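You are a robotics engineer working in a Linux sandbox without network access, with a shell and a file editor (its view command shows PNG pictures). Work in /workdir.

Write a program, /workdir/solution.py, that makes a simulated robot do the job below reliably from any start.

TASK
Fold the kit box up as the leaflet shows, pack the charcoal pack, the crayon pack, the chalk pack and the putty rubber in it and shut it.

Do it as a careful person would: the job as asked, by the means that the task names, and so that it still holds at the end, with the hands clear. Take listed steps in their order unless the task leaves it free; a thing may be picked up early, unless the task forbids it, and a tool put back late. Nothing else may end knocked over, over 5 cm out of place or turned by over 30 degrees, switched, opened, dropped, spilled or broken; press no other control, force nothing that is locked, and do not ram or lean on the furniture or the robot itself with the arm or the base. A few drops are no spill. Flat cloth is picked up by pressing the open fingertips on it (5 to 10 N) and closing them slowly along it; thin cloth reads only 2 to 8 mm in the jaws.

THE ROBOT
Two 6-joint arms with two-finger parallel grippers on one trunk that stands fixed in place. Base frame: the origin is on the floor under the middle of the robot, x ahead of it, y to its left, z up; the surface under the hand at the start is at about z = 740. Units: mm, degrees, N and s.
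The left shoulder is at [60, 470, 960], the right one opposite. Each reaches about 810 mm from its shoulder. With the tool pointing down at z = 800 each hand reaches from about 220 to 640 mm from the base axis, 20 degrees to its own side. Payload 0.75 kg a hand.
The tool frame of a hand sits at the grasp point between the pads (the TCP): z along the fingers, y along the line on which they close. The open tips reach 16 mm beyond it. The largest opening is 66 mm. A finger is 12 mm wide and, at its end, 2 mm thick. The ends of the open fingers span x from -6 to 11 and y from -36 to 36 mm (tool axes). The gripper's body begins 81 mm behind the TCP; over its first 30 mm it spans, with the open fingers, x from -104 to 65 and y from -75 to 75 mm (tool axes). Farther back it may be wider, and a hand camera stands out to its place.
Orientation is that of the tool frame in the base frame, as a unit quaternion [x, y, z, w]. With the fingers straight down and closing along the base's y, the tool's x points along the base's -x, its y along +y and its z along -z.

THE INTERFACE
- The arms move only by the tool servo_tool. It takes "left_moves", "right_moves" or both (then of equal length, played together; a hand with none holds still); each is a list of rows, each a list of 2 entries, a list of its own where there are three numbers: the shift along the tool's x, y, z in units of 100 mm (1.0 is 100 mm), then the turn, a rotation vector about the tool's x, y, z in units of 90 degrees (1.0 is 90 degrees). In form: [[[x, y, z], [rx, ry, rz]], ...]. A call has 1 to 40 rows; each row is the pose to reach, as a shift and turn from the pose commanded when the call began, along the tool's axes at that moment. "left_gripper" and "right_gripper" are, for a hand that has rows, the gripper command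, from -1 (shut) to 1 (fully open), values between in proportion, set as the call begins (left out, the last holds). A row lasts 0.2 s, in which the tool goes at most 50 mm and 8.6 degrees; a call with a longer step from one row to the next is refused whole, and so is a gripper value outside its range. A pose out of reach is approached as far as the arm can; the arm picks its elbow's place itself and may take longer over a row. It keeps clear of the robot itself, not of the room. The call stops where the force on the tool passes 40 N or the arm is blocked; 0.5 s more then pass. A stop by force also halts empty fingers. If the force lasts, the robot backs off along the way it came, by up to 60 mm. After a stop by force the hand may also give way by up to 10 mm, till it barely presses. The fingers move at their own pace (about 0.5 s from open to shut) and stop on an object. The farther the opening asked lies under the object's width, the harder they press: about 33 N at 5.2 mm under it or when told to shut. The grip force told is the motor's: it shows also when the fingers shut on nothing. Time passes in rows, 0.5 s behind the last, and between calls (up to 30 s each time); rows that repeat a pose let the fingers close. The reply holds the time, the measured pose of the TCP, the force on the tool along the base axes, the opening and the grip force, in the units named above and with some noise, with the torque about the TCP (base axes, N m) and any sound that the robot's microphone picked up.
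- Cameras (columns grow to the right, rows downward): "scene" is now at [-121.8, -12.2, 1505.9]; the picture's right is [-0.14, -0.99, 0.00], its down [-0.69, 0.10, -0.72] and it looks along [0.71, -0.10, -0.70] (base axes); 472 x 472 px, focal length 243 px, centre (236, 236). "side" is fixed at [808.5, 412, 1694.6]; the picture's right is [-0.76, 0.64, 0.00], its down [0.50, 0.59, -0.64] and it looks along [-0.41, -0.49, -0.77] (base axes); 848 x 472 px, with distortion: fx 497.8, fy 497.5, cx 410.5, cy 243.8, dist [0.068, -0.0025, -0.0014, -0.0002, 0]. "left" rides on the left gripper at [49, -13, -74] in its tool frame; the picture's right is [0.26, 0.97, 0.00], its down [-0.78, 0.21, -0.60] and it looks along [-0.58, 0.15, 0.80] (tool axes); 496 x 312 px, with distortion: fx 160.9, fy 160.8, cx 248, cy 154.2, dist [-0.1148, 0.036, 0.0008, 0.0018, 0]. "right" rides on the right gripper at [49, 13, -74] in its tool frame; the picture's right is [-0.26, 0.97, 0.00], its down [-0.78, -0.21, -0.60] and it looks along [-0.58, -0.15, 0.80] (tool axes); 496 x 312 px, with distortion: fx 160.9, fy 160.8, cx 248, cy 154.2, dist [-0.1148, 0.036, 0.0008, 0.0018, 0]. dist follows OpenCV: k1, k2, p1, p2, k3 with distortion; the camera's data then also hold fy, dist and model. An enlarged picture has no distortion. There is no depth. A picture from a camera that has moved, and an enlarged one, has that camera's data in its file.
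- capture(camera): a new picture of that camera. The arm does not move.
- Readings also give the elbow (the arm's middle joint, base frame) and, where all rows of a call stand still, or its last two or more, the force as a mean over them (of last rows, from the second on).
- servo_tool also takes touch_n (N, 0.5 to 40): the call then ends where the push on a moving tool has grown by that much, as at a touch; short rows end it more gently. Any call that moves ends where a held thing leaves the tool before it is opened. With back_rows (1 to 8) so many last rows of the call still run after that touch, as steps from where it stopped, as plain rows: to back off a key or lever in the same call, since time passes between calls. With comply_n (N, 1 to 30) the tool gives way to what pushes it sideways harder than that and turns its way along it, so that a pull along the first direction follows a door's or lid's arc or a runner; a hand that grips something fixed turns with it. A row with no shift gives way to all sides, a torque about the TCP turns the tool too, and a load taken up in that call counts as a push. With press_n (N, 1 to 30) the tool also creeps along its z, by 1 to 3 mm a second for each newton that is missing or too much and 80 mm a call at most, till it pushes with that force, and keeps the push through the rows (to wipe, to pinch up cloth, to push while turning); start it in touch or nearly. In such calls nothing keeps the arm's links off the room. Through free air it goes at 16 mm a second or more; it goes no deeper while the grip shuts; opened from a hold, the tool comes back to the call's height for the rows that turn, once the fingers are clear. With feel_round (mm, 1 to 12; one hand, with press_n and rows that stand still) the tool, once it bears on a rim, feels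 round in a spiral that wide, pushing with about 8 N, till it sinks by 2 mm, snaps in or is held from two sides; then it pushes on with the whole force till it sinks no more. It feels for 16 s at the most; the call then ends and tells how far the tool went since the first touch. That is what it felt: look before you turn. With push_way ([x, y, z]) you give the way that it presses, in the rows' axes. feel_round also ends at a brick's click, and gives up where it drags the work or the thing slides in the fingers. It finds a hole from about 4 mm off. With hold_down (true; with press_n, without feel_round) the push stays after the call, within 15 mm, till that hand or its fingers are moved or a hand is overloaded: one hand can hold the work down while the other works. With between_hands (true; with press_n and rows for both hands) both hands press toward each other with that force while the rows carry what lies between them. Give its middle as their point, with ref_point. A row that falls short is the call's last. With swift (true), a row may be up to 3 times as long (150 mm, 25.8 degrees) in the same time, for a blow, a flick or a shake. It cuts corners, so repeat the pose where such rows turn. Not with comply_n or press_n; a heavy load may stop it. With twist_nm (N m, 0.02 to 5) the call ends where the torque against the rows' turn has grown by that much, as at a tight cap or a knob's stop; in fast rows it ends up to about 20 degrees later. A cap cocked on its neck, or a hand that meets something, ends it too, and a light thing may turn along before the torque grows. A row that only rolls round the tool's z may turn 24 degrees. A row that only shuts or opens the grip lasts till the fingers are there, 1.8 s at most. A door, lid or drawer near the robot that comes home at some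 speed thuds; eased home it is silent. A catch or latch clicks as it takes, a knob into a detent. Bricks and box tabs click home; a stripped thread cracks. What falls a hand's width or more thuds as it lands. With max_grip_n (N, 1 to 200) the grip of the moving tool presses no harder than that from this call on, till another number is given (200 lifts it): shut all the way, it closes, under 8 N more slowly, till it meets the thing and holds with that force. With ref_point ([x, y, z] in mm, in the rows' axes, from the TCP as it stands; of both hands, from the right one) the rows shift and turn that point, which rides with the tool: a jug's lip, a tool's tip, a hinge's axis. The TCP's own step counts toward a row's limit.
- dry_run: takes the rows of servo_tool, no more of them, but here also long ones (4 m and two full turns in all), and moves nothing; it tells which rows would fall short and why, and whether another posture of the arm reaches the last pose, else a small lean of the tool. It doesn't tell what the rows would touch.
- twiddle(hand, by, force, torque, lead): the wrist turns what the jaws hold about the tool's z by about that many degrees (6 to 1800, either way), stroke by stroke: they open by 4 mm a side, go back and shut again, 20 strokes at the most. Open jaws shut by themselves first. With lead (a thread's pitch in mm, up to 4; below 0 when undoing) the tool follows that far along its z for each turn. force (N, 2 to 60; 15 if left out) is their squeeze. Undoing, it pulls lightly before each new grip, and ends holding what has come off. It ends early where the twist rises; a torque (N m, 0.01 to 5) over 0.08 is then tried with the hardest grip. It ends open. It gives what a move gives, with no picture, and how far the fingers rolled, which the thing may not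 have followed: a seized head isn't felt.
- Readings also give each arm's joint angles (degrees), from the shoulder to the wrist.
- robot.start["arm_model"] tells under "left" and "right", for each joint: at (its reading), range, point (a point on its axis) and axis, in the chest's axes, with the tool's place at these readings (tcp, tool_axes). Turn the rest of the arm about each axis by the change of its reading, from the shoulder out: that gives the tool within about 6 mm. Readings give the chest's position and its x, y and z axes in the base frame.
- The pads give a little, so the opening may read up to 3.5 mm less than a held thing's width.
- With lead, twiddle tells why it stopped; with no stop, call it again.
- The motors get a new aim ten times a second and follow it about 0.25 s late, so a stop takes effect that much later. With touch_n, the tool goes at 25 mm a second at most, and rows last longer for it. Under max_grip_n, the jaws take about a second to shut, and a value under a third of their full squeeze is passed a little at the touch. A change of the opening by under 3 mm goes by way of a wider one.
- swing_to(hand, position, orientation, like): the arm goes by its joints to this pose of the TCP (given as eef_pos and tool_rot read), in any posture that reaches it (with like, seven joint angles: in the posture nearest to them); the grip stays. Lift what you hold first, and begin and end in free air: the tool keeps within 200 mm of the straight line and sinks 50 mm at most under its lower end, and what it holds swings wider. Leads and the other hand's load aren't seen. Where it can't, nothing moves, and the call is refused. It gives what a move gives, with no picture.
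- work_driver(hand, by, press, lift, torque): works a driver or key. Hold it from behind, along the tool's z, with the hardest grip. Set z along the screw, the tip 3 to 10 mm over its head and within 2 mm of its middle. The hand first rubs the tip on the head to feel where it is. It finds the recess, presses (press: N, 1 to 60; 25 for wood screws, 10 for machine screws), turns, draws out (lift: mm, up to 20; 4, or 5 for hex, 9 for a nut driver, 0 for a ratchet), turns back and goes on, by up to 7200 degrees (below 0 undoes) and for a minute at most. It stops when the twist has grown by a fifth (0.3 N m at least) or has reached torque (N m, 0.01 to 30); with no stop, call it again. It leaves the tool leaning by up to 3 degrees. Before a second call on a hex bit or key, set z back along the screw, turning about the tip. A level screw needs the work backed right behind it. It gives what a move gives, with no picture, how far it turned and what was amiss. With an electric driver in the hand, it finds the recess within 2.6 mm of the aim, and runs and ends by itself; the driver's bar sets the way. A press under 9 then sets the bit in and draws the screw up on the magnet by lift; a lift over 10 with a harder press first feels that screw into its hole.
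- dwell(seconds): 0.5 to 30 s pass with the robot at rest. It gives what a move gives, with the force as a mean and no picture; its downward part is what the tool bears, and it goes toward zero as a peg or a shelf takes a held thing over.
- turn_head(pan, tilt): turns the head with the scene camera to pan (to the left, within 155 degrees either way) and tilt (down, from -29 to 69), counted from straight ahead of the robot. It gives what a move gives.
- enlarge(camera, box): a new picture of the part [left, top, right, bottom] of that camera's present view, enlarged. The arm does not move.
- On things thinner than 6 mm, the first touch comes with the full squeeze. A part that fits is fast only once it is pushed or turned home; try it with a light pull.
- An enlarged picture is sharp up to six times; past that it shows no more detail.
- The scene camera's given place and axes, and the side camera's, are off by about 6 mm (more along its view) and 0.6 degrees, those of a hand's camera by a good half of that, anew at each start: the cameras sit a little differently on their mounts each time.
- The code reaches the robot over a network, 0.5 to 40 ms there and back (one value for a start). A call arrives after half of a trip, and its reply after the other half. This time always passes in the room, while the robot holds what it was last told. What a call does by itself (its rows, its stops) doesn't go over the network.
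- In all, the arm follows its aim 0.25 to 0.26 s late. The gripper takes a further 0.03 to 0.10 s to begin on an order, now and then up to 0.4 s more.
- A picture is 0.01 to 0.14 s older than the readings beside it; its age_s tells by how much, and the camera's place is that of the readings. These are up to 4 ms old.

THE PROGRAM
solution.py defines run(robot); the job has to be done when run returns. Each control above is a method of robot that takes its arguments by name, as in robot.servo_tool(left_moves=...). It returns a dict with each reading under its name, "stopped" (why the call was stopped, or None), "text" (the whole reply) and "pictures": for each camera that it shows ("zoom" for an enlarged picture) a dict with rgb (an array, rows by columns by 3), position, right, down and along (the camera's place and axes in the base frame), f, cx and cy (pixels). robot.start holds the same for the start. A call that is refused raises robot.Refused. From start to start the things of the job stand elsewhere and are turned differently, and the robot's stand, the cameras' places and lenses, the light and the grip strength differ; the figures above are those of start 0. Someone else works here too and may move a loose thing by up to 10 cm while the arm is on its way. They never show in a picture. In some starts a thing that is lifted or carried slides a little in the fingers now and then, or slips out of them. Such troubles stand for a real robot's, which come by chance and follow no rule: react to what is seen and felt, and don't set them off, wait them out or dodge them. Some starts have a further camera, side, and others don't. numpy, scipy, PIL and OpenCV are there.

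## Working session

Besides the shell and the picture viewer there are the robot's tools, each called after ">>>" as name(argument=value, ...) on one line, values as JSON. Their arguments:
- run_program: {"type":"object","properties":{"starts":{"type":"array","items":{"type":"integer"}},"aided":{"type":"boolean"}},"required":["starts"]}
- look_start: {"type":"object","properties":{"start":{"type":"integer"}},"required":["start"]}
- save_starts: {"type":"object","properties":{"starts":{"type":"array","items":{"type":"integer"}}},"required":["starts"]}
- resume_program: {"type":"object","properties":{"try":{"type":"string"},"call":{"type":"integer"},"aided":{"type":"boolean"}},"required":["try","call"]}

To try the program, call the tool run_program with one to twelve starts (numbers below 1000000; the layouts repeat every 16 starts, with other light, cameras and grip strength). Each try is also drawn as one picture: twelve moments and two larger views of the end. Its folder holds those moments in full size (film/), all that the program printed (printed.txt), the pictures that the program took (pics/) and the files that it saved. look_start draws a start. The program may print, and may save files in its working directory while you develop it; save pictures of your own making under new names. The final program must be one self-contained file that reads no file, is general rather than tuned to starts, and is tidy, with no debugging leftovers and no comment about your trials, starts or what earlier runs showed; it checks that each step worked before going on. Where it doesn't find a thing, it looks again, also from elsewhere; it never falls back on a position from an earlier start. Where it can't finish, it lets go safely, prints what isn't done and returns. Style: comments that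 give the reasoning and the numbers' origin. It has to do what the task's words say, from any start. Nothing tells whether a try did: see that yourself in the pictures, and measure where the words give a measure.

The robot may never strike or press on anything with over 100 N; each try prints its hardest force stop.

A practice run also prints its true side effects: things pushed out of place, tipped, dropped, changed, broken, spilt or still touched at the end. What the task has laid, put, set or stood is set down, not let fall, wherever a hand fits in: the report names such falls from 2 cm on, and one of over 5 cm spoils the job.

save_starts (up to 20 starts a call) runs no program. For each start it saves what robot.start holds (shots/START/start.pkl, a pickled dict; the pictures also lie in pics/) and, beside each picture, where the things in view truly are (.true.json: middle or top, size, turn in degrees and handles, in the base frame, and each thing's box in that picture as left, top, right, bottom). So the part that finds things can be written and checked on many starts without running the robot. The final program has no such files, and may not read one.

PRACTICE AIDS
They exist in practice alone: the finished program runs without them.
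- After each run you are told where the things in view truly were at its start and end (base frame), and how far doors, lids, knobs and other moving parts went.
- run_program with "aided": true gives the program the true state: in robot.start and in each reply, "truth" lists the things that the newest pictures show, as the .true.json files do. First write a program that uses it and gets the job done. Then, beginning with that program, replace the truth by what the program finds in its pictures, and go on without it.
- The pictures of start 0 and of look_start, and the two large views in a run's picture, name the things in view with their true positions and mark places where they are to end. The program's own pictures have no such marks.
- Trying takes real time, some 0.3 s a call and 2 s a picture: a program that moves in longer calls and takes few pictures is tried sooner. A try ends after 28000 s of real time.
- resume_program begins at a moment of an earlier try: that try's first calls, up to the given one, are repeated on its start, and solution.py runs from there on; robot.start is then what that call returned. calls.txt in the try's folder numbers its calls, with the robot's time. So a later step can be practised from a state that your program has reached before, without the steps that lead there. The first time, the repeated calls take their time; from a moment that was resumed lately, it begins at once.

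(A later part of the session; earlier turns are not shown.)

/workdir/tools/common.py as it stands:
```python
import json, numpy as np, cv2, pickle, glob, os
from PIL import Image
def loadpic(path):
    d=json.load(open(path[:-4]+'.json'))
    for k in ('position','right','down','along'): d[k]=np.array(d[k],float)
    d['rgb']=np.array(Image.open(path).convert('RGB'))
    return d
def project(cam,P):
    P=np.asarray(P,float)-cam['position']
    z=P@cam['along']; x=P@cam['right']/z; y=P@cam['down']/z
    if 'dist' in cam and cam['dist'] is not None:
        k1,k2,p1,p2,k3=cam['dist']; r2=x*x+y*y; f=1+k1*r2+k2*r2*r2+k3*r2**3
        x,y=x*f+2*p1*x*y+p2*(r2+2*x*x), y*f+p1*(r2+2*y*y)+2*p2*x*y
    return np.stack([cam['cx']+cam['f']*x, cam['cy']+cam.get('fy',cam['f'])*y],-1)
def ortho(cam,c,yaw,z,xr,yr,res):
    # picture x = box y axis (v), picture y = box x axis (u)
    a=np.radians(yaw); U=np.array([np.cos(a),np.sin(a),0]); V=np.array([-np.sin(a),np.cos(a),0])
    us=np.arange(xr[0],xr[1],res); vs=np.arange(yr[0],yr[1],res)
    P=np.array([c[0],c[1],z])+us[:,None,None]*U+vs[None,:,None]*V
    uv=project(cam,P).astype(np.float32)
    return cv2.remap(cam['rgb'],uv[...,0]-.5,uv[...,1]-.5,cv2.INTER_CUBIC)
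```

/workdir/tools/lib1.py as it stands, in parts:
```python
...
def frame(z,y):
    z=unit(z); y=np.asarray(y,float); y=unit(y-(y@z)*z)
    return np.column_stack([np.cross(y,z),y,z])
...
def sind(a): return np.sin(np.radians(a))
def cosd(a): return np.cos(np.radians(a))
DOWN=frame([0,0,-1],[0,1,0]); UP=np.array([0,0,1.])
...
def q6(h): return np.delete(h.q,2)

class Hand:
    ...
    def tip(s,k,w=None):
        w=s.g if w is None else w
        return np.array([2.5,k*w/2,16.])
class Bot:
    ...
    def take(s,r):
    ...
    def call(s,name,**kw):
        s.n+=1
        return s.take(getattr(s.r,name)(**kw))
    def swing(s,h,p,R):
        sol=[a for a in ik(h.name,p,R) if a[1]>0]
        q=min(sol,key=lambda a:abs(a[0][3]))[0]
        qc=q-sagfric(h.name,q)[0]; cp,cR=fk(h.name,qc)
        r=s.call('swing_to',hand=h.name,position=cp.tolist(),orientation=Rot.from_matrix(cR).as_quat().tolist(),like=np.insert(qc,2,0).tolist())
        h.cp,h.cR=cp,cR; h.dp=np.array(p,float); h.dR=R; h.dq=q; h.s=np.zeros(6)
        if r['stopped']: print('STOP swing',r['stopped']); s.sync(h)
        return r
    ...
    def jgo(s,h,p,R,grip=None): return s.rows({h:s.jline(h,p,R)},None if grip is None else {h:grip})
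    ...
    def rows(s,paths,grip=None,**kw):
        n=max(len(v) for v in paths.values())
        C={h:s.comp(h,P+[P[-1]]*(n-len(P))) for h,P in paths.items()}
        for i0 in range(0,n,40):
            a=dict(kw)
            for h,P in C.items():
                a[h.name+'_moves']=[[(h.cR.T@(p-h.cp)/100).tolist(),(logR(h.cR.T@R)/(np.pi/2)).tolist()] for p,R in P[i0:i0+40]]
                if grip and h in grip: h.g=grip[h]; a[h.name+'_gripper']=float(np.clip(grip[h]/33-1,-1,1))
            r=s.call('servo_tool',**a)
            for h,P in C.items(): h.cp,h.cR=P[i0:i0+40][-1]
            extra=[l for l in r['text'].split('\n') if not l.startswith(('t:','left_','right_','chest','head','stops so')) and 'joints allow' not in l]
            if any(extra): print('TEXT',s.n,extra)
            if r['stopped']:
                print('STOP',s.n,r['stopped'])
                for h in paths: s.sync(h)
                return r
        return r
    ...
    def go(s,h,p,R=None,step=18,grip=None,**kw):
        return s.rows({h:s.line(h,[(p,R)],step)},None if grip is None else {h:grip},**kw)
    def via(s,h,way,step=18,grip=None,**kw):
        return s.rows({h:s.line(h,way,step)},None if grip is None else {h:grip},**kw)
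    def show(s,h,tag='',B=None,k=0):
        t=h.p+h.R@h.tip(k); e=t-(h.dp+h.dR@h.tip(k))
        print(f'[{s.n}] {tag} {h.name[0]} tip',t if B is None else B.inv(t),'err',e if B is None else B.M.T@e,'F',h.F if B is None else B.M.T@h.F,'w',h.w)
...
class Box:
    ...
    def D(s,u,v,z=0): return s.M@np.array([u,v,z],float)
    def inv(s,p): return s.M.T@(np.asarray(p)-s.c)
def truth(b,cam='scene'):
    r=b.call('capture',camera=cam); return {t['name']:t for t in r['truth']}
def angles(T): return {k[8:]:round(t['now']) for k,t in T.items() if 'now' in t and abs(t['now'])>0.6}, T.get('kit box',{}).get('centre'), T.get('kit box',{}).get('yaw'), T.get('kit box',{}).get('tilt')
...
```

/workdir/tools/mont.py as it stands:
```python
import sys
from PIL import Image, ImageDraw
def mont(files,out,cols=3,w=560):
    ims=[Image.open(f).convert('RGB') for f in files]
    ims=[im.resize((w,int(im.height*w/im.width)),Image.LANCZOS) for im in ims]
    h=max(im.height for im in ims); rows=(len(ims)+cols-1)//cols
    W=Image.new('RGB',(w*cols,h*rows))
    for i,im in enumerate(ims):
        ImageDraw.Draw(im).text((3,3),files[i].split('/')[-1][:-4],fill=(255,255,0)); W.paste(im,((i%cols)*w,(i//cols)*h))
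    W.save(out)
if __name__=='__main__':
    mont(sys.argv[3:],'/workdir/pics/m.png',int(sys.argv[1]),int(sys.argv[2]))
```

View /workdir/pics/m.png

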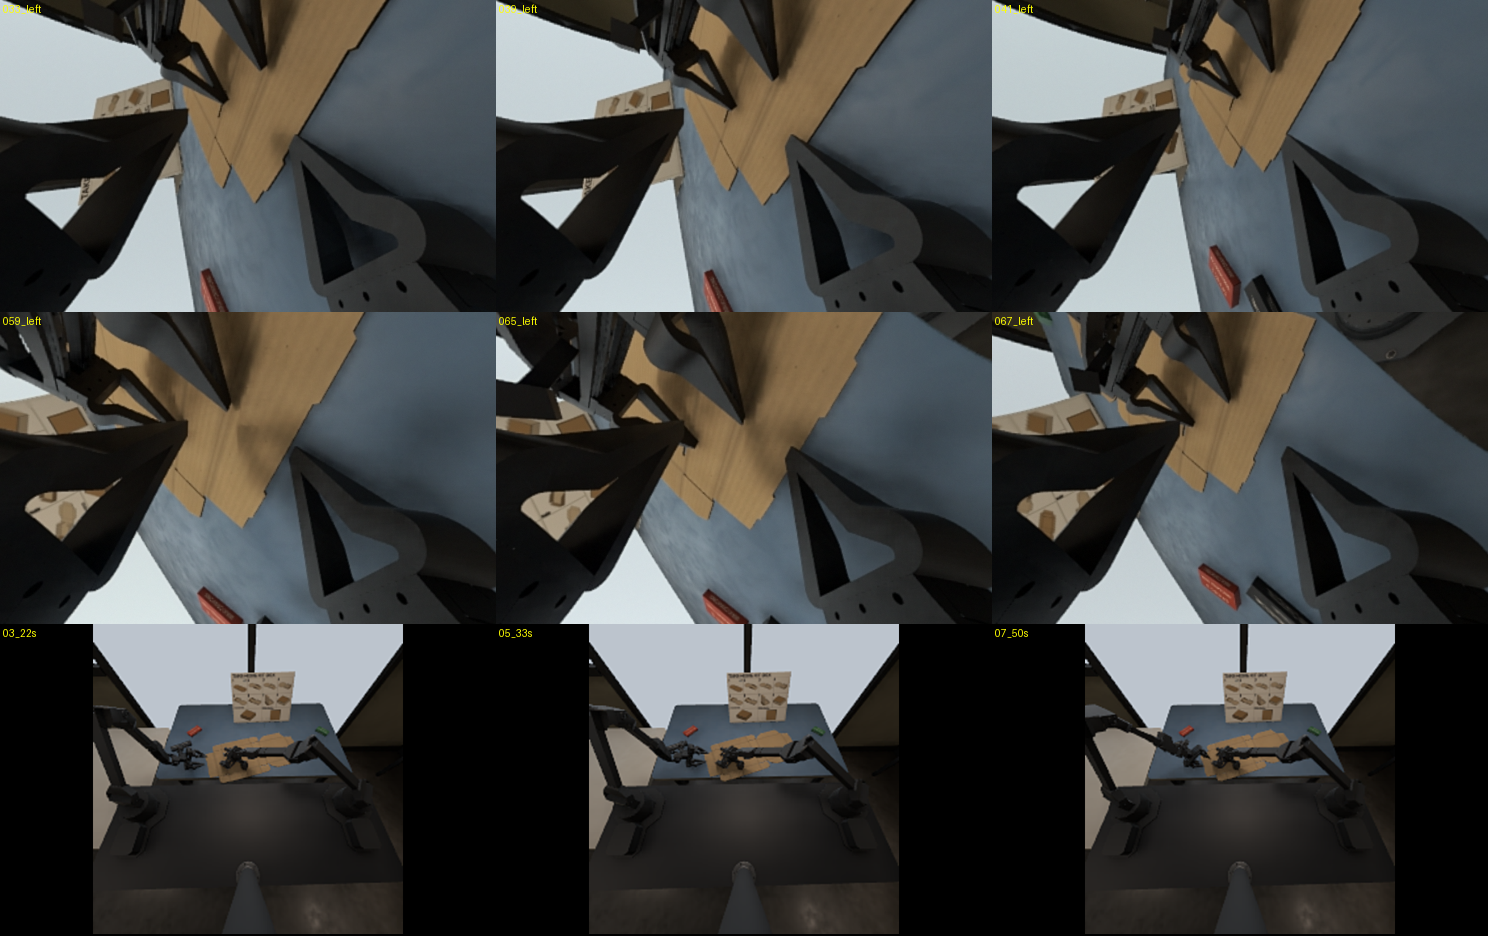

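```bash
cd /workdir; cat > tools/e4.py <<'EOF'
def hz(b,h,P,half=25):
    c=b.r.start['pictures'][h.name]; sg=1 if h.name=='left' else -1
    d=np.array(P)-[49,-13*sg,-74]; z=d@[-.58,.15*sg,.8]; u=248+161*(d@[.26*sg,.97,0])/z; v=154+161*(d@[-.78,.21*sg,-.6])/z
    r=b.call('enlarge',camera=h.name,box=[int(u-half*1.6),int(v-half),int(u+half*1.6),int(v+half)])
    return {t['name']:t for t in r['truth']}
def run(robot):
    b=Bot(robot); L,R=b.L,b.R
    T={t['name']:t for t in robot.start['truth']}; B=Box(T['kit box']['centre'],T['kit box']['yaw'])
    RR=frame(B.D(-0.6,-0.8,-1),B.D(-1,0.5,0)); RR=frame(RR[:,2],np.cross(RR[:,2],UP))
    b.swing(L,[380,350,900],DOWN)
    P=B.P(0,-118,0)-RR@R.tip(0)
    b.swing(R,P+80*UP,RR); b.go(R,P+8*UP,grip=0); b.go(R,P-22*UP,step=4); b.show(R,'',B)
    for tilt,u in ((12,0),(30,0)):
        RL=frame(B.D(0,sind(tilt),-cosd(tilt)),B.D(0,-1,0)); k=1; L.g=66
        at=lambda v,z: B.P(u,v,z)-RL@L.tip(k,66)
        b.jgo(L,at(-235,40),RL,grip=66)
        b.go(L,at(-222,8)); b.show(L,'',B,k)
        for i in range(12):
            z=L.p[2]; b.go(L,L.dp-1.5*UP)
            if i>1 and z-L.p[2]<0.4 and L.F[2]>6: break
        b.show(L,'low',B,k); hz(b,L,L.tip(1))
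        p0=L.dp.copy(); Y=L.dR[:,1]
        for w in (58,50,42,36):
            b.go(L,p0+UP*Y[2]*(66-w)/2,grip=w); b.show(L,'in',B,k)
        print(angles(hz(b,L,L.tip(1))))
        p0=L.dp.copy()
        for i in range(1,7):
            b.go(L,p0+B.D(0,0.3*i,2.5*i),step=2); b.show(L,'up',B,k)
            if i<5: print(angles(hz(b,L,L.tip(1))))
        print(angles(truth(b,'left')))
        b.go(L,at(-230,40))
EOF
cat tools/lib1.py tools/e4.py > solution.py; python3 tools/mock.py 4 | tail -1
```

```text
mock ok, t= 45.0
```

>>> run_program(starts=[4], aided=true)

```text
start 4: the program ran to its end; ended at 44 s after 59 calls; force stops 0; side effects: kit box is still touched; picture: runs/010_start4/film.png
truly, at the start (base frame, mm): kit box middle [412.0, 35.0, 741.0], turned -165.0 degrees; charcoal pack middle [512.0, 430.0, 749.0], turned -65.0 degrees; kit box inside top [413.0, 33.0, 743.0], turned -165.0 degrees; crayon pack middle [650.0, 365.0, 748.0], turned 138.0 degrees; chalk pack middle [631.0, -557.0, 750.0], turned 45.0 degrees; putty rubber middle [500.0, -499.0, 749.0], turned 42.0 degrees; kit box front wall middle [378.0, 158.0, 741.0], turned to -0.0 degrees (shut 90.0, open 0.0); kit box wall top middle [370.0, 187.0, 741.0], turned to -0.0 degrees (shut 90.0, open 0.0); kit box right lid wing middle [371.0, -241.0, 741.0], turned to 0.0 degrees (shut 90.0, open 0.0); kit box right back ear middle [328.0, -121.0, 741.0], turned to 0.0 degrees (shut 90.0, open 0.0); kit box inner wall middle [362.0, 215.0, 741.0], turned to 0.0 degrees (shut 90.0, open 0.0); kit box lid middle [479.0, -207.0, 741.0], turned to 0.0 degrees (shut 90.0, open 0.0); kit box left front ear middle [497.0, 190.0, 741.0], turned to -0.0 degrees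 (shut 90.0, open 0.0); kit box back wall middle [447.0, -89.0, 741.0], turned to -0.0 degrees (shut 90.0, open 0.0); kit box right front ear middle [260.0, 125.0, 741.0], turned to -0.0 degrees (shut 90.0, open 0.0); kit box left side middle [531.0, 68.0, 741.0], turned to 0.0 degrees (shut 90.0, open 0.0)
truly, at the end (base frame, mm): kit box middle [416.0, 33.0, 741.0], turned -166.0 degrees; charcoal pack middle [512.0, 430.0, 749.0], turned -65.0 degrees; kit box inside top [417.0, 32.0, 743.0], turned -166.0 degrees; crayon pack middle [650.0, 365.0, 748.0], turned 138.0 degrees; chalk pack middle [631.0, -557.0, 750.0], turned 45.0 degrees; putty rubber middle [500.0, -499.0, 749.0], turned 42.0 degrees; kit box front wall middle [385.0, 158.0, 742.0], turned to 0.0 degrees (shut 90.0, open 0.0); kit box wall top middle [378.0, 187.0, 742.0], turned to -0.0 degrees (shut 90.0, open 0.0); kit box inner wall middle [371.0, 215.0, 742.0], turned to 0.3 degrees (shut 90.0, open 0.0); kit box left front ear middle [505.0, 187.0, 742.0], turned to 0.0 degrees (shut 90.0, open 0.0); kit box right front ear middle [266.0, 127.0, 742.0], turned to 0.0 degrees (shut 90.0, open 0.0); kit box left side middle [536.0, 63.0, 742.0], turned to 0.0 degrees (shut 90.0, open 0.0); kit box right side middle [297.0, 4.0, 742.0], turned to 0.3 degrees (shut 90.0, open 0.0); kit box back wall middle [447.0, -91.0, 741.0], turned to 0.1 degrees (shut 90.0, open 0.0); kit box left back ear middle [566.0, -61.0, 742.0], turned to 0.0 degrees (shut 90.0, open 0.0); kit box right back ear middle [328.0, -120.0, 742.0], turned to 0.1 degrees (shut 90.0, open 0.0)
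truly, parts that move: kit box front wall turns from 90 (shut) to 0 (open) degrees: -0 at the start, -0 to 4.1 on the way, 0 at the end; kit box wall top turns from 90 (shut) to 0 (open) degrees: -0 at the start, -0 to 5.5 on the way, -0 at the end; kit box right lid wing turns from 90 (shut) to 0 (open) degrees: 0 at the start, 0 to 0 on the way, 0 at the end; kit box right back ear turns from 90 (shut) to 0 (open) degrees: 0 at the start, 0 to 0.1 on the way, 0.1 at the end; kit box inner wall turns from 90 (shut) to 0 (open) degrees: 0 at the start, 0 to 4.8 on the way, 0.3 at the end; kit box lid turns from 90 (shut) to 0 (open) degrees: 0 at the start, 0 to 0 on the way, 0 at the end; kit box left front ear turns from 90 (shut) to 0 (open) degrees: -0 at the start, -0 to -0 on the way, 0 at the end; kit box back wall turns from 90 (shut) to 0 (open) degrees: -0 at the start, -0 to 0.1 on the way, 0.1 at the end
8.7 13. ] w 43.8
[18] in l tip [  -3.6 -208.7   -0.7] err [-3.6 -1.4  1.8] F [  0.3 -10.6  12.3] w 37.8
({}, [415.0, 34.0, 741.0], -165.0, 0)
[20] up l tip [  -3.4 -209.7   -0.5] err [-3.4 -2.7 -0.5] F [-4.3 -2.4 -4.7] w 36.6
({}, [415.0, 34.0, 741.0], -165.0, 0)
[22] up l tip [  -3.4 -209.3    0.2] err [-3.4 -2.6 -2.3] F [-3.8 -2.2 -6.7] w 36.8
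({}, [415.0, 34.0, 741.0], -165.0, 0)
[24] up l tip [  -3.6 -209.4    3.4] err [-3.6 -3.  -1.6] F [-3.5 -3.2 -6.3] w 36.8
({'inner wall': 1, 'front wall': 1, 'wall top': 1}, [415.0, 34.0, 741.0], -165.0, 0)
[26] up l tip [  -2.1 -209.3    4.9] err [-2.1 -3.2 -2.6] F [-1.7 -4.2 -7. ] w 37.1
({'inner wall': 1, 'front wall': 1, 'wall top': 1}, [415.0, 34.0, 741.0], -165.0, 0)
[28] up l tip [  -0.8 -206.4    9. ] err [-0.8 -0.5 -1. ] F [-0.3 -1.4 -5.3] w 35.8
[29] up l tip [  -0.5 -205.4   11.8] err [-0.5  0.1 -0.7] F [ 0.5 -1.6 -5.9] w 35.8
({'inner wall': 1, 'front wall': 1, 'wall top': 1}, [415.0, 34.0, 741.0], -165.0, 0)
[33]  l tip [   0.  -222.9    8.7] err [ 0.  -0.9  0.7] F [ 3.1 -4.2  4.2] w 65.8
[41] low l tip [  -0.8 -220.4   -1.7] err [-0.8  1.6  2.3] F [  6.2 -11.   15.6] w 66.2
[43] in l tip [  -0.6 -217.5   -2. ] err [-0.6  1.1  2. ] F [ 7.7 -9.1 12.8] w 58.3
[44] in l tip [  -1.7 -212.6   -1.8] err [-1.7  2.5  2.2] F [ 4.9 -8.7 13.2] w 50.6
[45] in l tip [  -1.8 -211.7   -2.1] err [-1.8 -0.1  1.9] F [ 6.8 -9.1 12. ] w 42.5
[46] in l tip [  -3.3 -209.4   -2.1] err [-3.3 -0.4  1.9] F [  6.3 -13.   16.2] w 37.4
({'inner wall': 1, 'front wall': 1, 'wall top': 2}, [416.0, 33.0, 741.0], -166.0, 0)
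[48] up l tip [  -3.1 -210.2   -2.1] err [-3.1 -1.5 -0.6] F [-1.6 -2.2 -4.9] w 36.4
({'inner wall': 1, 'front wall': 2, 'wall top': 2}, [416.0, 33.0, 741.0], -166.0, 0)
[50] up l tip [  -2.2 -210.2   -0.6] err [-2.2 -1.8 -1.6] F [-1.4 -2.3 -6. ] w 36.4
({'inner wall': 1, 'front wall': 2, 'wall top': 2}, [416.0, 33.0, 741.0], -166.0, 0)
[52] up l tip [  -2.4 -209.7    1.8] err [-2.4 -1.6 -1.7] F [-0.7 -2.4 -6.3] w 36.6
({'inner wall': 2, 'front wall': 3, 'wall top': 2}, [416.0, 33.0, 741.0], -166.0, 0)
[54] up l tip [  -2.7 -209.2    4.3] err [-2.7 -1.4 -1.7] F [-2.2 -0.5 -7.1] w 36.9
({'inner wall': 3, 'front wall': 3, 'wall top': 3}, [416.0, 33.0, 741.0], -166.0, 0)
[56] up l tip [  -2.8 -209.     6.7] err [-2.8 -1.5 -1.8] F [-2.3 -2.4 -6.1] w 36.9
[57] up l tip [  -2.9 -208.5    9.7] err [-2.9 -1.3 -1.3] F [-3.6 -0.5 -6.3] w 36.9
({'front wall': 4, 'inner wall': 5, 'wall top': 6}, [416.0, 33.0, 741.0], -166.0, 0)
```

```bash
cd /workdir; head -8 runs/010_start4/printed.txt | cut -c1-260; python3 tools/mont.py 4 400 $(ls runs/010_start4/pics/*.png | grep -v 000_ | sed -n '1p;2p;6p;7p;8p;9p;13p;14p')
```

```text
[4]  r tip [  -7.4 -125.4    4.1] err [-7.4 -7.4 26.1] F [13.4 11.9 23.2] w 0.0
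[6]  l tip [   0.1 -222.9    8.5] err [ 0.1 -0.9  0.5] F [ 3.8 -5.7  3.8] w 65.8
[13] low l tip [  -0.7 -221.    -0.4] err [-0.7  1.   2.1] F [ 4.8 -7.3  7.9] w 65.8
[15] in l tip [  -1.2 -216.8   -0.6] err [-1.2  1.2  1.9] F [ 2.9 -5.8  9.5] w 58.7
[16] in l tip [  -1.2 -212.8   -0.4] err [-1.2  1.4  2.1] F [ 4.7 -7.7  8.6] w 50.4
[17] in l tip [  -2.3 -210.5   -0.6] err [-2.3 -0.3  1.9] F [ 2.3 -8.7 13. ] w 43.8
[18] in l tip [  -3.6 -208.7   -0.7] err [-3.6 -1.4  1.8] F [  0.3 -10.6  12.3] w 37.8
({}, [415.0, 34.0, 741.0], -165.0, 0)
```

View /workdir/pics/m.png

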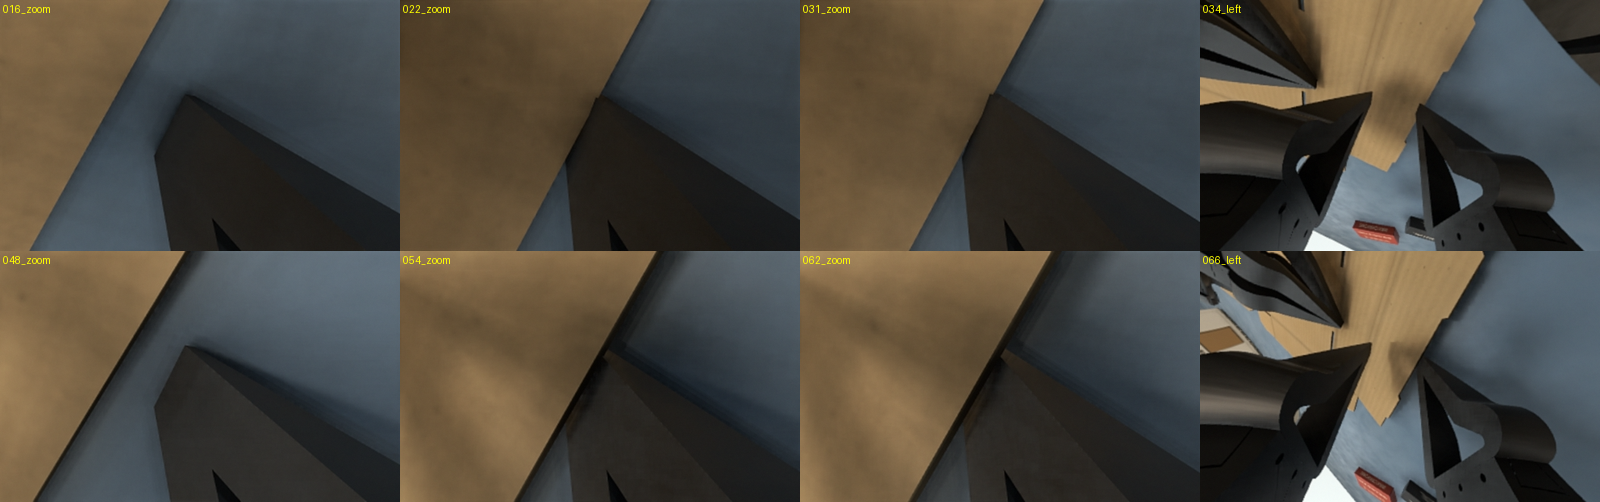

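```bash
cd /workdir; cat > tools/e5.py <<'EOF'
def ang(b,names,cam='scene'):
    T=truth(b,cam)
    return angles(T),[n for n in names if 'kit box '+n not in T]
def run(robot):
    b=Bot(robot); L,R=b.L,b.R
    T={t['name']:t for t in robot.start['truth']}; B=Box(T['kit box']['centre'],T['kit box']['yaw'])
    RR=frame(B.D(-0.7,-0.5,-1),B.D(-1,0.5,0)); RR=frame(RR[:,2],np.cross(RR[:,2],UP))
    b.swing(L,[400,300,900],DOWN)
    P=B.P(20,-10,0)-RR@R.tip(0)
    b.swing(R,P+80*UP,RR); b.go(R,P+8*UP,grip=0); b.go(R,P-22*UP,step=4); b.show(R,'',B)
    y=B.D(-cosd(20),0,-sind(20)); z=B.D(sind(20),0,-cosd(20))*cosd(42)+B.D(0,1,0)*sind(42)
    RL=frame(z,y); k=1
    at=lambda u,z,w=66: B.P(u,-55,z)-RL@L.tip(k,w)
    b.jgo(L,at(-163,30),RL,grip=66)
    b.go(L,at(-160,10)); b.show(L,'',B,k)
    for i in range(12):
        z=L.p[2]; b.go(L,L.dp-1.5*UP)
        if i>1 and z-L.p[2]<0.4 and L.F[2]>6: break
    b.show(L,'low',B,k); z0=B.inv(L.p+L.R@L.tip(1))[2]
    p0=L.dp.copy(); Y=L.dR[:,1]
    for w in (56,46,36,28):
        b.go(L,p0+UP*Y[2]*(66-w)/2,grip=w); b.show(L,'in',B,k)
    def arc(a,r=44): return at(-96.3-r*cosd(a),z0+r*sind(a),28)
    b.via(L,[(arc(a),None) for a in range(0,31,3)],step=2); b.show(L,'30',B,k); print(ang(b,['left side']))
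    b.via(L,[(arc(a,38),None) for a in range(35,61,5)]); b.show(L,'60',B,k); print(ang(b,['left side']))
    b.call('capture',camera='left')
    b.via(L,[(arc(a,38),None) for a in range(55,14,-10)]); b.show(L,'15',B,k); print(ang(b,['left side']))
    b.via(L,[(arc(a,38),None) for a in range(20,91,10)]); b.show(L,'90',B,k); print(ang(b,['left side']))
    b.via(L,[(arc(a,38),None) for a in range(80,14,-10)]); b.show(L,'15',B,k); print(ang(b,['left side']))
    b.via(L,[(arc(a,42),None) for a in range(20,121,10)]); b.show(L,'120',B,k); print(ang(b,['left side']))
    b.call('capture',camera='left')
    b.via(L,[(arc(a,42),None) for a in range(110,14,-10)]); b.show(L,'15',B,k); print(ang(b,['left side']))
    b.call('dwell',seconds=20); print(ang(b,['left side']))
EOF
cat tools/lib1.py tools/e5.py > solution.py; python3 tools/mock.py 13 | tail -1
```

```text
mock ok, t= 40.39999999999999
```

>>> run_program(starts=[13], aided=true)

```text
start 13: the program ran to its end; ended at 62 s after 37 calls; force stops 0; side effects: kit box is still touched; picture: runs/011_start13/film.png
truly, at the start (base frame, mm): kit box middle [373.0, -8.0, 741.0], turned -167.0 degrees; charcoal pack middle [252.0, 289.0, 749.0], turned 139.0 degrees; kit box inside top [374.0, -10.0, 743.0], turned -167.0 degrees; crayon pack middle [540.0, 289.0, 748.0], turned -119.0 degrees; chalk pack middle [427.0, -540.0, 750.0], turned 140.0 degrees; putty rubber middle [222.0, -330.0, 749.0], turned -21.0 degrees; kit box front wall middle [344.0, 117.0, 741.0], turned to -0.0 degrees (shut 90.0, open 0.0); kit box wall top middle [337.0, 146.0, 741.0], turned to -0.0 degrees (shut 90.0, open 0.0); kit box inner wall middle [330.0, 175.0, 741.0], turned to 0.0 degrees (shut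 90.0, open 0.0); kit box right front ear middle [224.0, 88.0, 741.0], turned to -0.0 degrees (shut 90.0, open 0.0); kit box left front ear middle [464.0, 144.0, 741.0], turned to -0.0 degrees (shut 90.0, open 0.0); kit box lid middle [431.0, -252.0, 741.0], turned to 0.0 degrees (shut 90.0, open 0.0); kit box right side middle [254.0, -36.0, 741.0], turned to 0.0 degrees (shut 90.0, open 0.0); kit box right lid wing middle [322.0, -282.0, 741.0], turned to 0.0 degrees (shut 90.0, open 0.0); kit box lid flap middle [459.0, -368.0, 741.0], turned to 0.0 degrees (shut 90.0, open 0.0); kit box left side middle [493.0, 20.0, 741.0], turned to 0.0 degrees (shut 90.0, open 0.0)
truly, at the end (base frame, mm): kit box middle [379.0, 11.0, 741.0], turned -165.0 degrees; charcoal pack middle [252.0, 289.0, 749.0], turned 139.0 degrees; kit box inside top [380.0, 10.0, 743.0], turned -165.0 degrees; crayon pack middle [540.0, 289.0, 748.0], turned -119.0 degrees; chalk pack middle [427.0, -540.0, 750.0], turned 140.0 degrees; putty rubber middle [222.0, -330.0, 749.0], turned -21.0 degrees; kit box left side middle [498.0, 43.0, 741.0], turned to 0.0 degrees (shut 90.0, open 0.0); kit box left front ear middle [465.0, 166.0, 742.0], turned to 0.0 degrees (shut 90.0, open 0.0); kit box right side middle [260.0, -21.0, 742.0], turned to 0.3 degrees (shut 90.0, open 0.0); kit box front wall middle [346.0, 135.0, 742.0], turned to 0.2 degrees (shut 90.0, open 0.0); kit box back wall middle [412.0, -113.0, 741.0], turned to 0.0 degrees (shut 90.0, open 0.0); kit box right front ear middle [228.0, 103.0, 742.0], turned to 0.1 degrees (shut 90.0, open 0.0); kit box wall top middle [338.0, 164.0, 742.0], turned to -0.0 degrees (shut 90.0, open 0.0); kit box right back ear middle [293.0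, -144.0, 742.0], turned to 0.0 degrees (shut 90.0, open 0.0); kit box left back ear middle [531.0, -80.0, 742.0], turned to 0.2 degrees (shut 90.0, open 0.0); kit box inner wall middle [331.0, 192.0, 742.0], turned to -0.0 degrees (shut 90.0, open 0.0)
truly, parts that move: kit box front wall turns from 90 (shut) to 0 (open) degrees: -0 at the start, -0 to 0.2 on the way, 0.2 at the end; kit box wall top turns from 90 (shut) to 0 (open) degrees: -0 at the start, -0 to -0 on the way, -0 at the end; kit box inner wall turns from 90 (shut) to 0 (open) degrees: 0 at the start, 0 to 0 on the way, -0 at the end; kit box right front ear turns from 90 (shut) to 0 (open) degrees: -0 at the start, -0 to 0.1 on the way, 0.1 at the end; kit box left front ear turns from 90 (shut) to 0 (open) degrees: -0 at the start, -0 to -0 on the way, 0 at the end; kit box lid turns from 90 (shut) to 0 (open) degrees: 0 at the start, 0 to 0 on the way, 0 at the end; kit box right side turns from 90 (shut) to 0 (open) degrees: 0 at the start, 0 to 0.3 on the way, 0.3 at the end; kit box right lid wing turns from 90 (shut) to 0 (open) degrees: 0 at the start, 0 to 0 on the way, 0 at the end
[4]  r tip [  9.2 -20.7   7.1] err [-10.8 -10.7  29.1] F [ 9.8 10.1 24.8] w 0.0
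[6]  l tip [-160.4  -55.7   10.2] err [-0.4 -0.7  0.2] F [-2.7  1.2  1.9] w 65.8
[15] low l tip [-161.8  -53.3    2. ] err [-1.8  1.7  5.5] F [ 6.5 -8.8  9.5] w 65.4
[16] in l tip [-159.   -52.8    2.6] err [-3.7  2.2  6.1] F [ 1.7 -4.8  6.1] w 56.1
[17] in l tip [-157.6  -54.4    3. ] err [-7.   0.6  6.5] F [ 0.7 -4.8  5. ] w 46.6
[18] in l tip [-156.8  -56.1    3.2] err [-10.9  -1.1   6.7] F [ 0.3 -4.3  4.7] w 36.8
[19] in l tip [-156.   -57.1    3.5] err [-13.8  -2.1   7. ] F [ 1.9 -8.5  8.1] w 28.7
[20] 30 l tip [-133.5  -56.    22.1] err [ 0.9 -1.  -1.9] F [-7.7  5.7 -6.7] w 28.6
(({}, [379.0, 11.0, 741.0], -165.0, 0), [])
[22] 60 l tip [-115.4  -54.8   33.8] err [-0.1  0.2 -1.1] F [-8.9  7.7 -5.1] w 28.6
(({}, [379.0, 11.0, 741.0], -165.0, 0), [])
[25] 15 l tip [-133.2  -54.9   11.9] err [-0.2  0.1  0.1] F [ 8.9 -6.9  4.2] w 28.6
(({}, [379.0, 11.0, 741.0], -165.0, 0), [])
[27] 90 l tip [-96.8 -55.3  38.3] err [-0.5 -0.3 -1.7] F [-8.1  8.  -5.3] w 28.6
(({}, [379.0, 11.0, 741.0], -165.0, 0), [])
[29] 15 l tip [-131.4  -54.3   15. ] err [ 0.6  0.7 -0. ] F [ 8.8 -7.1  3.2] w 28.6
(({}, [379.0, 11.0, 741.0], -165.0, 0), [])
[31] 120 l tip [-74.  -55.4  36.9] err [ 1.3 -0.4 -1.5] F [-8.7  8.2 -6.1] w 28.6
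(({}, [379.0, 11.0, 741.0], -165.0, 0), [])
[34] 15 l tip [-136.6  -55.9   16.1] err [-0.8 -0.9 -0.3] F [ 8.3 -6.6  3.4] w 28.6
(({}, [379.0, 11.0, 741.0], -165.0, 0), [])
(({}, [379.0, 11.0, 741.0], -165.0, 0), [])
```

```bash
cd /workdir; cat > /tmp/a.py <<'EOF'
import sys; sys.path.insert(0,'tools')
from common import *
from collections import defaultdict
acc=defaultdict(list)
for s in range(16):
    T={}
    for f in glob.glob(f'shots/{s}/pics/*.true.json'):
        for t in json.load(open(f))['things']: T[t['name']]=t
    c=np.array(T['kit box']['centre']); a=np.radians(T['kit box']['yaw'])
    for n in ('lid flap','lid','inner wall'):
        if 'kit box '+n in T:
            d=np.array(T['kit box '+n]['centre'])-c
            if n=='inner wall': d=-d
            a=np.arctan2(d[1],d[0])-np.pi/2; break
    M=np.array([[np.cos(a),np.sin(a),0],[-np.sin(a),np.cos(a),0],[0,0,1]])
    for n,t in T.items():
        if 'pivot' in t:
            acc[n].append(np.r_[M@(np.array(t['pivot'])-c),M@(np.array(t['centre'])-c),M@(np.array(t.get('handles',[c])[0])-c)])
    print(s,np.degrees(a).round(1),end='; ')
print()
np.set_printoptions(precision=1,suppress=True,linewidth=200)
for n,v in acc.items(): print(n,len(v),np.mean(v,0))
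EOF
python3 /tmp/a.py; python3 - <<'EOF'
import sys; sys.path.insert(0,'/workdir/tools')
from common import *
a=ortho(loadpic('/workdir/runs/002_start0/pics/006_zoom.png'),(452,-152),-159.3,743,(-10,165),(-215,-70),0.2)
c=ortho(loadpic('/workdir/runs/002_start0/pics/007_zoom.png'),(452,-152),-159.3,743,(-10,165),(95,320),0.2)
Image.fromarray(np.hstack([a,c])).save('/workdir/pics/o.png')
EOF
```

```text
0 -159.5; 1 -195.2; 2 -187.5; 3 12.0; 4 -164.5; 5 -209.3; 6 -183.4; 7 -185.9; 8 -159.6; 9 -190.5; 10 -197.4; 11 -186.7; 12 -172.4; 13 -166.6; 14 -171.8; 15 -156.8; 
kit box inner wall 14 [   0.1 -161.4    0.    -0.1 -187.5    0.     0.  -205.6    0. ]
kit box wall top 15 [  -0.1 -154.6    0.    -0.  -158.1    0.     0.     0.     0. ]
kit box front wall 14 [  -0.  -101.5    0.     0.  -128.3    0.     0.     0.     0. ]
kit box right front ear 12 [ 123.8  -98.1    0.   123.2 -127.4    0.   118.9 -150.2    0. ]
kit box left front ear 10 [-123.9  -98.     0.  -123.3 -127.1    0.  -112.6 -150.     0. ]
kit box right side 10 [ 96.5   0.    0.  123.   -0.2   0.    0.    0.    0. ]
kit box right lid wing 13 [ 91.9 251.5   0.  113.  255.    0.  129.1 267.1   0. ]
kit box right back ear 13 [123.8  98.3   0.  122.9 127.6   0.  118.7 150.3   0. ]
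kit box lid 15 [  0.  154.6   0.    0.1 251.3   0.    0.    0.    0. ]
kit box left side 10 [ -96.4    0.1    0.  -123.1    0.1    0.     0.     0.     0. ]
kit box back wall 14 [  0.  101.6   0.   -0.  128.4   0.    0.    0.    0. ]
kit box left back ear 8 [-123.6   98.1    0.  -122.7  127.3    0.  -112.3  150.3    0. ]
kit box left lid wing 6 [ -91.8  251.5    0.  -112.6  254.9    0.  -129.2  266.9    0. ]
kit box lid flap 6 [  0.3 347.6   0.    0.  370.    0.    0.1 384.6   0. ]
```

View /workdir/pics/o.png

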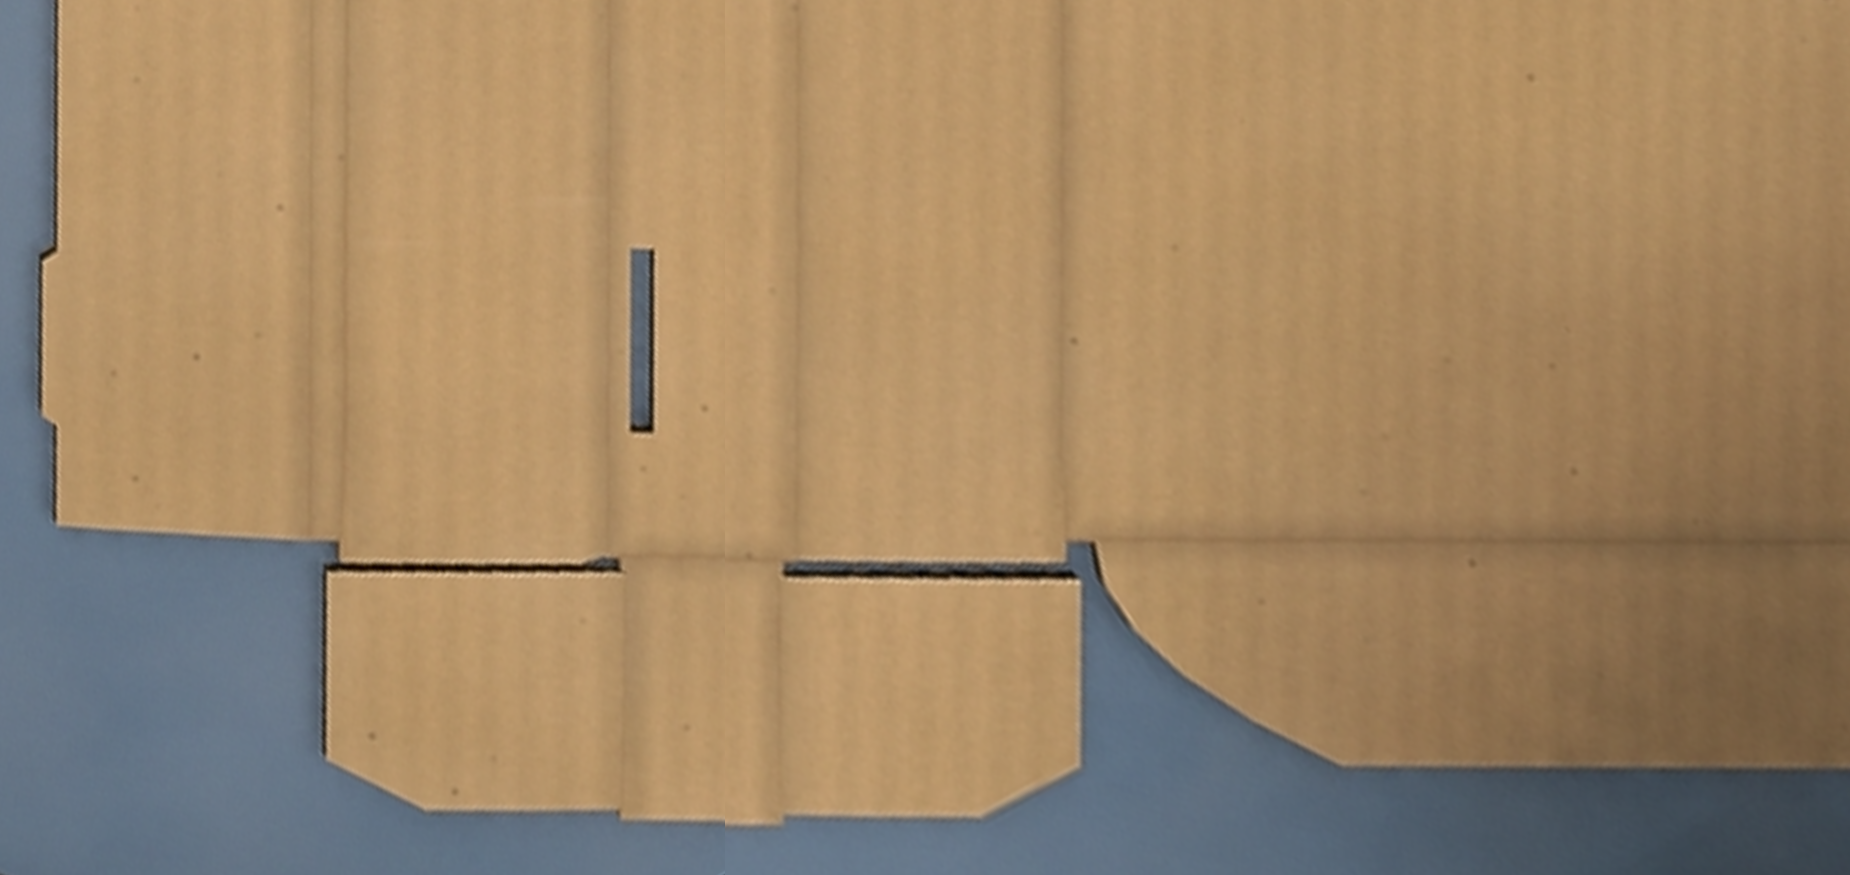

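```bash
cd /workdir; python3 - <<'EOF'
s=open('tools/e5.py').read()
s=s.replace("b.go(R,P-22*UP,step=4); b.show(R,'',B)","b.go(R,P-20*UP+B.D(8,8,0),step=4); b.show(R,'',B)\n    T=truth(b); B=Box(T['kit box']['centre'],T['kit box']['yaw']+.4); print(angles(T))")
s=s.replace("at(-163,30)","at(-165,30)").replace("at(-160,10)","at(-163,10)")
s=s.replace("b.show(L,'low',B,k);","b.show(L,'low',B,k); b.call('capture',camera='left');")
s=s.replace("for w in (56,46,36,28):","for w in (56,46,36,24):").replace(",28)",",24)")
open('tools/e5.py','w').write(s)
s=open('tools/lib1.py').read()
s=s.replace("""        s.n+=1
        return s.take(getattr(s.r,name)(**kw))""","""        s.n+=1
        return s.take(getattr(s.r,name)(**kw))
    def logit(s,r):
        s.log=getattr(s,'log',[])
        for h in s.h.values(): s.log.append(dict(n=s.n,h=h.name,q=q6(h),p=h.p,R=h.R,cp=h.cp,cR=h.cR,F=h.F,M=r[h.name+'_moment']))
        pickle.dump(s.log,open('log.pkl','wb'))""")
s=s.replace("            if any(extra): print('TEXT',s.n,extra)\n","            if any(extra) and not r['stopped']: print('TEXT',s.n,extra)\n            if not r['stopped']: s.logit(r)\n")
open('tools/lib1.py','w').write(s)
EOF
cat tools/lib1.py tools/e5.py > solution.py; python3 tools/mock.py 13 | tail -1
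```

```text
mock ok, t= 40.39999999999999
```

>>> run_program(starts=[13], aided=true)

```text
start 13: the program ran to its end; ended at 60 s after 37 calls; force stops 0; side effects: kit box is still touched; picture: runs/012_start13/film.png
truly, at the start (base frame, mm): kit box middle [373.0, -8.0, 741.0], turned -167.0 degrees; charcoal pack middle [252.0, 289.0, 749.0], turned 139.0 degrees; kit box inside top [374.0, -10.0, 743.0], turned -167.0 degrees; crayon pack middle [540.0, 289.0, 748.0], turned -119.0 degrees; chalk pack middle [427.0, -540.0, 750.0], turned 140.0 degrees; putty rubber middle [222.0, -330.0, 749.0], turned -21.0 degrees; kit box front wall middle [344.0, 117.0, 741.0], turned to -0.0 degrees (shut 90.0, open 0.0); kit box wall top middle [337.0, 146.0, 741.0], turned to -0.0 degrees (shut 90.0, open 0.0); kit box inner wall middle [330.0, 175.0, 741.0], turned to 0.0 degrees (shut 90.0, open 0.0); kit box right front ear middle [224.0, 88.0, 741.0], turned to -0.0 degrees (shut 90.0, open 0.0); kit box left front ear middle [464.0, 144.0, 741.0], turned to -0.0 degrees (shut 90.0, open 0.0); kit box lid middle [431.0, -252.0, 741.0], turned to 0.0 degrees (shut 90.0, open 0.0); kit box right side middle [254.0, -36.0, 741.0], turned to 0.0 degrees (shut 90.0, open 0.0); kit box right lid wing middle [322.0, -282.0, 741.0], turned to 0.0 degrees (shut 90.0, open 0.0); kit box lid flap middle [459.0, -368.0, 741.0], turned to 0.0 degrees (shut 90.0, open 0.0); kit box left side middle [493.0, 20.0, 741.0], turned to 0.0 degrees (shut 90.0, open 0.0)
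truly, at the end (base frame, mm): kit box middle [374.0, -4.0, 741.0], turned -166.0 degrees; charcoal pack middle [252.0, 289.0, 749.0], turned 139.0 degrees; kit box inside top [374.0, -6.0, 743.0], turned -166.0 degrees; crayon pack middle [540.0, 289.0, 748.0], turned -119.0 degrees; chalk pack middle [427.0, -540.0, 750.0], turned 140.0 degrees; putty rubber middle [222.0, -330.0, 749.0], turned -21.0 degrees; kit box left side middle [493.0, 25.0, 742.0], turned to 0.1 degrees (shut 90.0, open 0.0); kit box left front ear middle [462.0, 149.0, 742.0], turned to -0.0 degrees (shut 90.0, open 0.0); kit box right side middle [254.0, -34.0, 742.0], turned to 0.0 degrees (shut 90.0, open 0.0); kit box front wall middle [343.0, 120.0, 741.0], turned to 0.0 degrees (shut 90.0, open 0.0); kit box back wall middle [405.0, -129.0, 741.0], turned to 0.0 degrees (shut 90.0, open 0.0); kit box right front ear middle [224.0, 90.0, 742.0], turned to 0.0 degrees (shut 90.0, open 0.0); kit box wall top middle [336.0, 149.0, 742.0], turned to -0.0 degrees (shut 90.0, open 0.0); kit box right back ear middle [285.0, -158.0, 742.0], turned to 0.0 degrees (shut 90.0, open 0.0); kit box inner wall middle [329.0, 178.0, 742.0], turned to -0.0 degrees (shut 90.0, open 0.0); kit box left back ear middle [524.0, -98.0, 742.0], turned to 0.0 degrees (shut 90.0, open 0.0)
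truly, parts that move: kit box front wall turns from 90 (shut) to 0 (open) degrees: -0 at the start, -0 to -0 on the way, 0 at the end; kit box wall top turns from 90 (shut) to 0 (open) degrees: -0 at the start, -0 to -0 on the way, -0 at the end; kit box inner wall turns from 90 (shut) to 0 (open) degrees: 0 at the start, 0 to 0 on the way, -0 at the end; kit box right front ear turns from 90 (shut) to 0 (open) degrees: -0 at the start, -0 to -0 on the way, 0 at the end; kit box left front ear turns from 90 (shut) to 0 (open) degrees: -0 at the start, -0 to -0 on the way, -0 at the end; kit box lid turns from 90 (shut) to 0 (open) degrees: 0 at the start, 0 to 0 on the way, 0 at the end; kit box right side turns from 90 (shut) to 0 (open) degrees: 0 at the start, 0 to 0 on the way, 0 at the end; kit box right lid wing turns from 90 (shut) to 0 (open) degrees: 0 at the start, 0 to 0 on the way, 0 at the end
[4]  r tip [ 17.1 -11.3   7.1] err [-10.9  -9.3  27.1] F [ 1.3  3.2 20.7] w 0.1
({}, [375.0, -5.0, 741.0], -167.0, 0)
[7]  l tip [-162.9  -54.9   10.7] err [0.1 0.1 0.7] F [ 5.2 -5.5  3.5] w 65.8
[14] low l tip [-162.9  -54.2    2.4] err [0.1 0.8 2.9] F [  8.4 -10.5   6.7] w 65.6
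[16] in l tip [-158.7  -53.9    2.5] err [-0.4  1.1  3. ] F [ 8.4 -8.3  8.1] w 55.2
[17] in l tip [-154.2  -53.8    2.7] err [-0.6  1.2  3.2] F [ 7.1 -8.   8. ] w 46.0
[18] in l tip [-149.8  -53.6    2.8] err [-0.9  1.4  3.3] F [ 6.4 -8.3  7.5] w 35.4
[19] in l tip [-146.8  -54.2    3. ] err [-3.5  0.8  3.5] F [ 3.8 -7.   5.7] w 23.7
[20] 30 l tip [-134.3  -55.3   22.7] err [ 0.1 -0.3 -1.6] F [-9.2  7.7 -5.6] w 23.5
(({}, [374.0, -4.0, 741.0], -166.0, 0), [])
[22] 60 l tip [-116.1  -54.3   34.6] err [-0.8  0.7 -0.7] F [-10.3   8.   -5.6] w 23.5
(({}, [374.0, -4.0, 741.0], -166.0, 0), [])
[25] 15 l tip [-132.9  -54.9   12. ] err [ 0.1  0.1 -0.2] F [ 9.6 -6.8  3.6] w 23.5
(({}, [374.0, -4.0, 741.0], -166.0, 0), [])
[27] 90 l tip [-96.  -55.2  38.7] err [ 0.3 -0.2 -1.7] F [-9.2  7.  -6. ] w 23.5
(({}, [374.0, -4.0, 741.0], -166.0, 0), [])
[29] 15 l tip [-131.5  -56.4   15.1] err [ 0.5 -1.4 -0.3] F [ 8.6 -7.2  3.4] w 23.5
(({}, [374.0, -4.0, 741.0], -166.0, 0), [])
[31] 120 l tip [-75.2 -55.5  38.6] err [ 0.1 -0.5 -0.1] F [-7.6  8.  -6. ] w 23.5
(({}, [374.0, -4.0, 741.0], -166.0, 0), [])
[34] 15 l tip [-135.8  -55.5   17.2] err [-0.  -0.5  0.5] F [ 9.4 -7.4  3.6] w 23.5
(({}, [374.0, -4.0, 741.0], -166.0, 0), [])
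(({}, [374.0, -4.0, 741.0], -166.0, 0), [])
```

```bash
cd /workdir; python3 tools/mont.py 2 800 $(ls runs/012_start13/pics/*left.png | grep -v 000_ | head -2)
```

```text
(no output)
```

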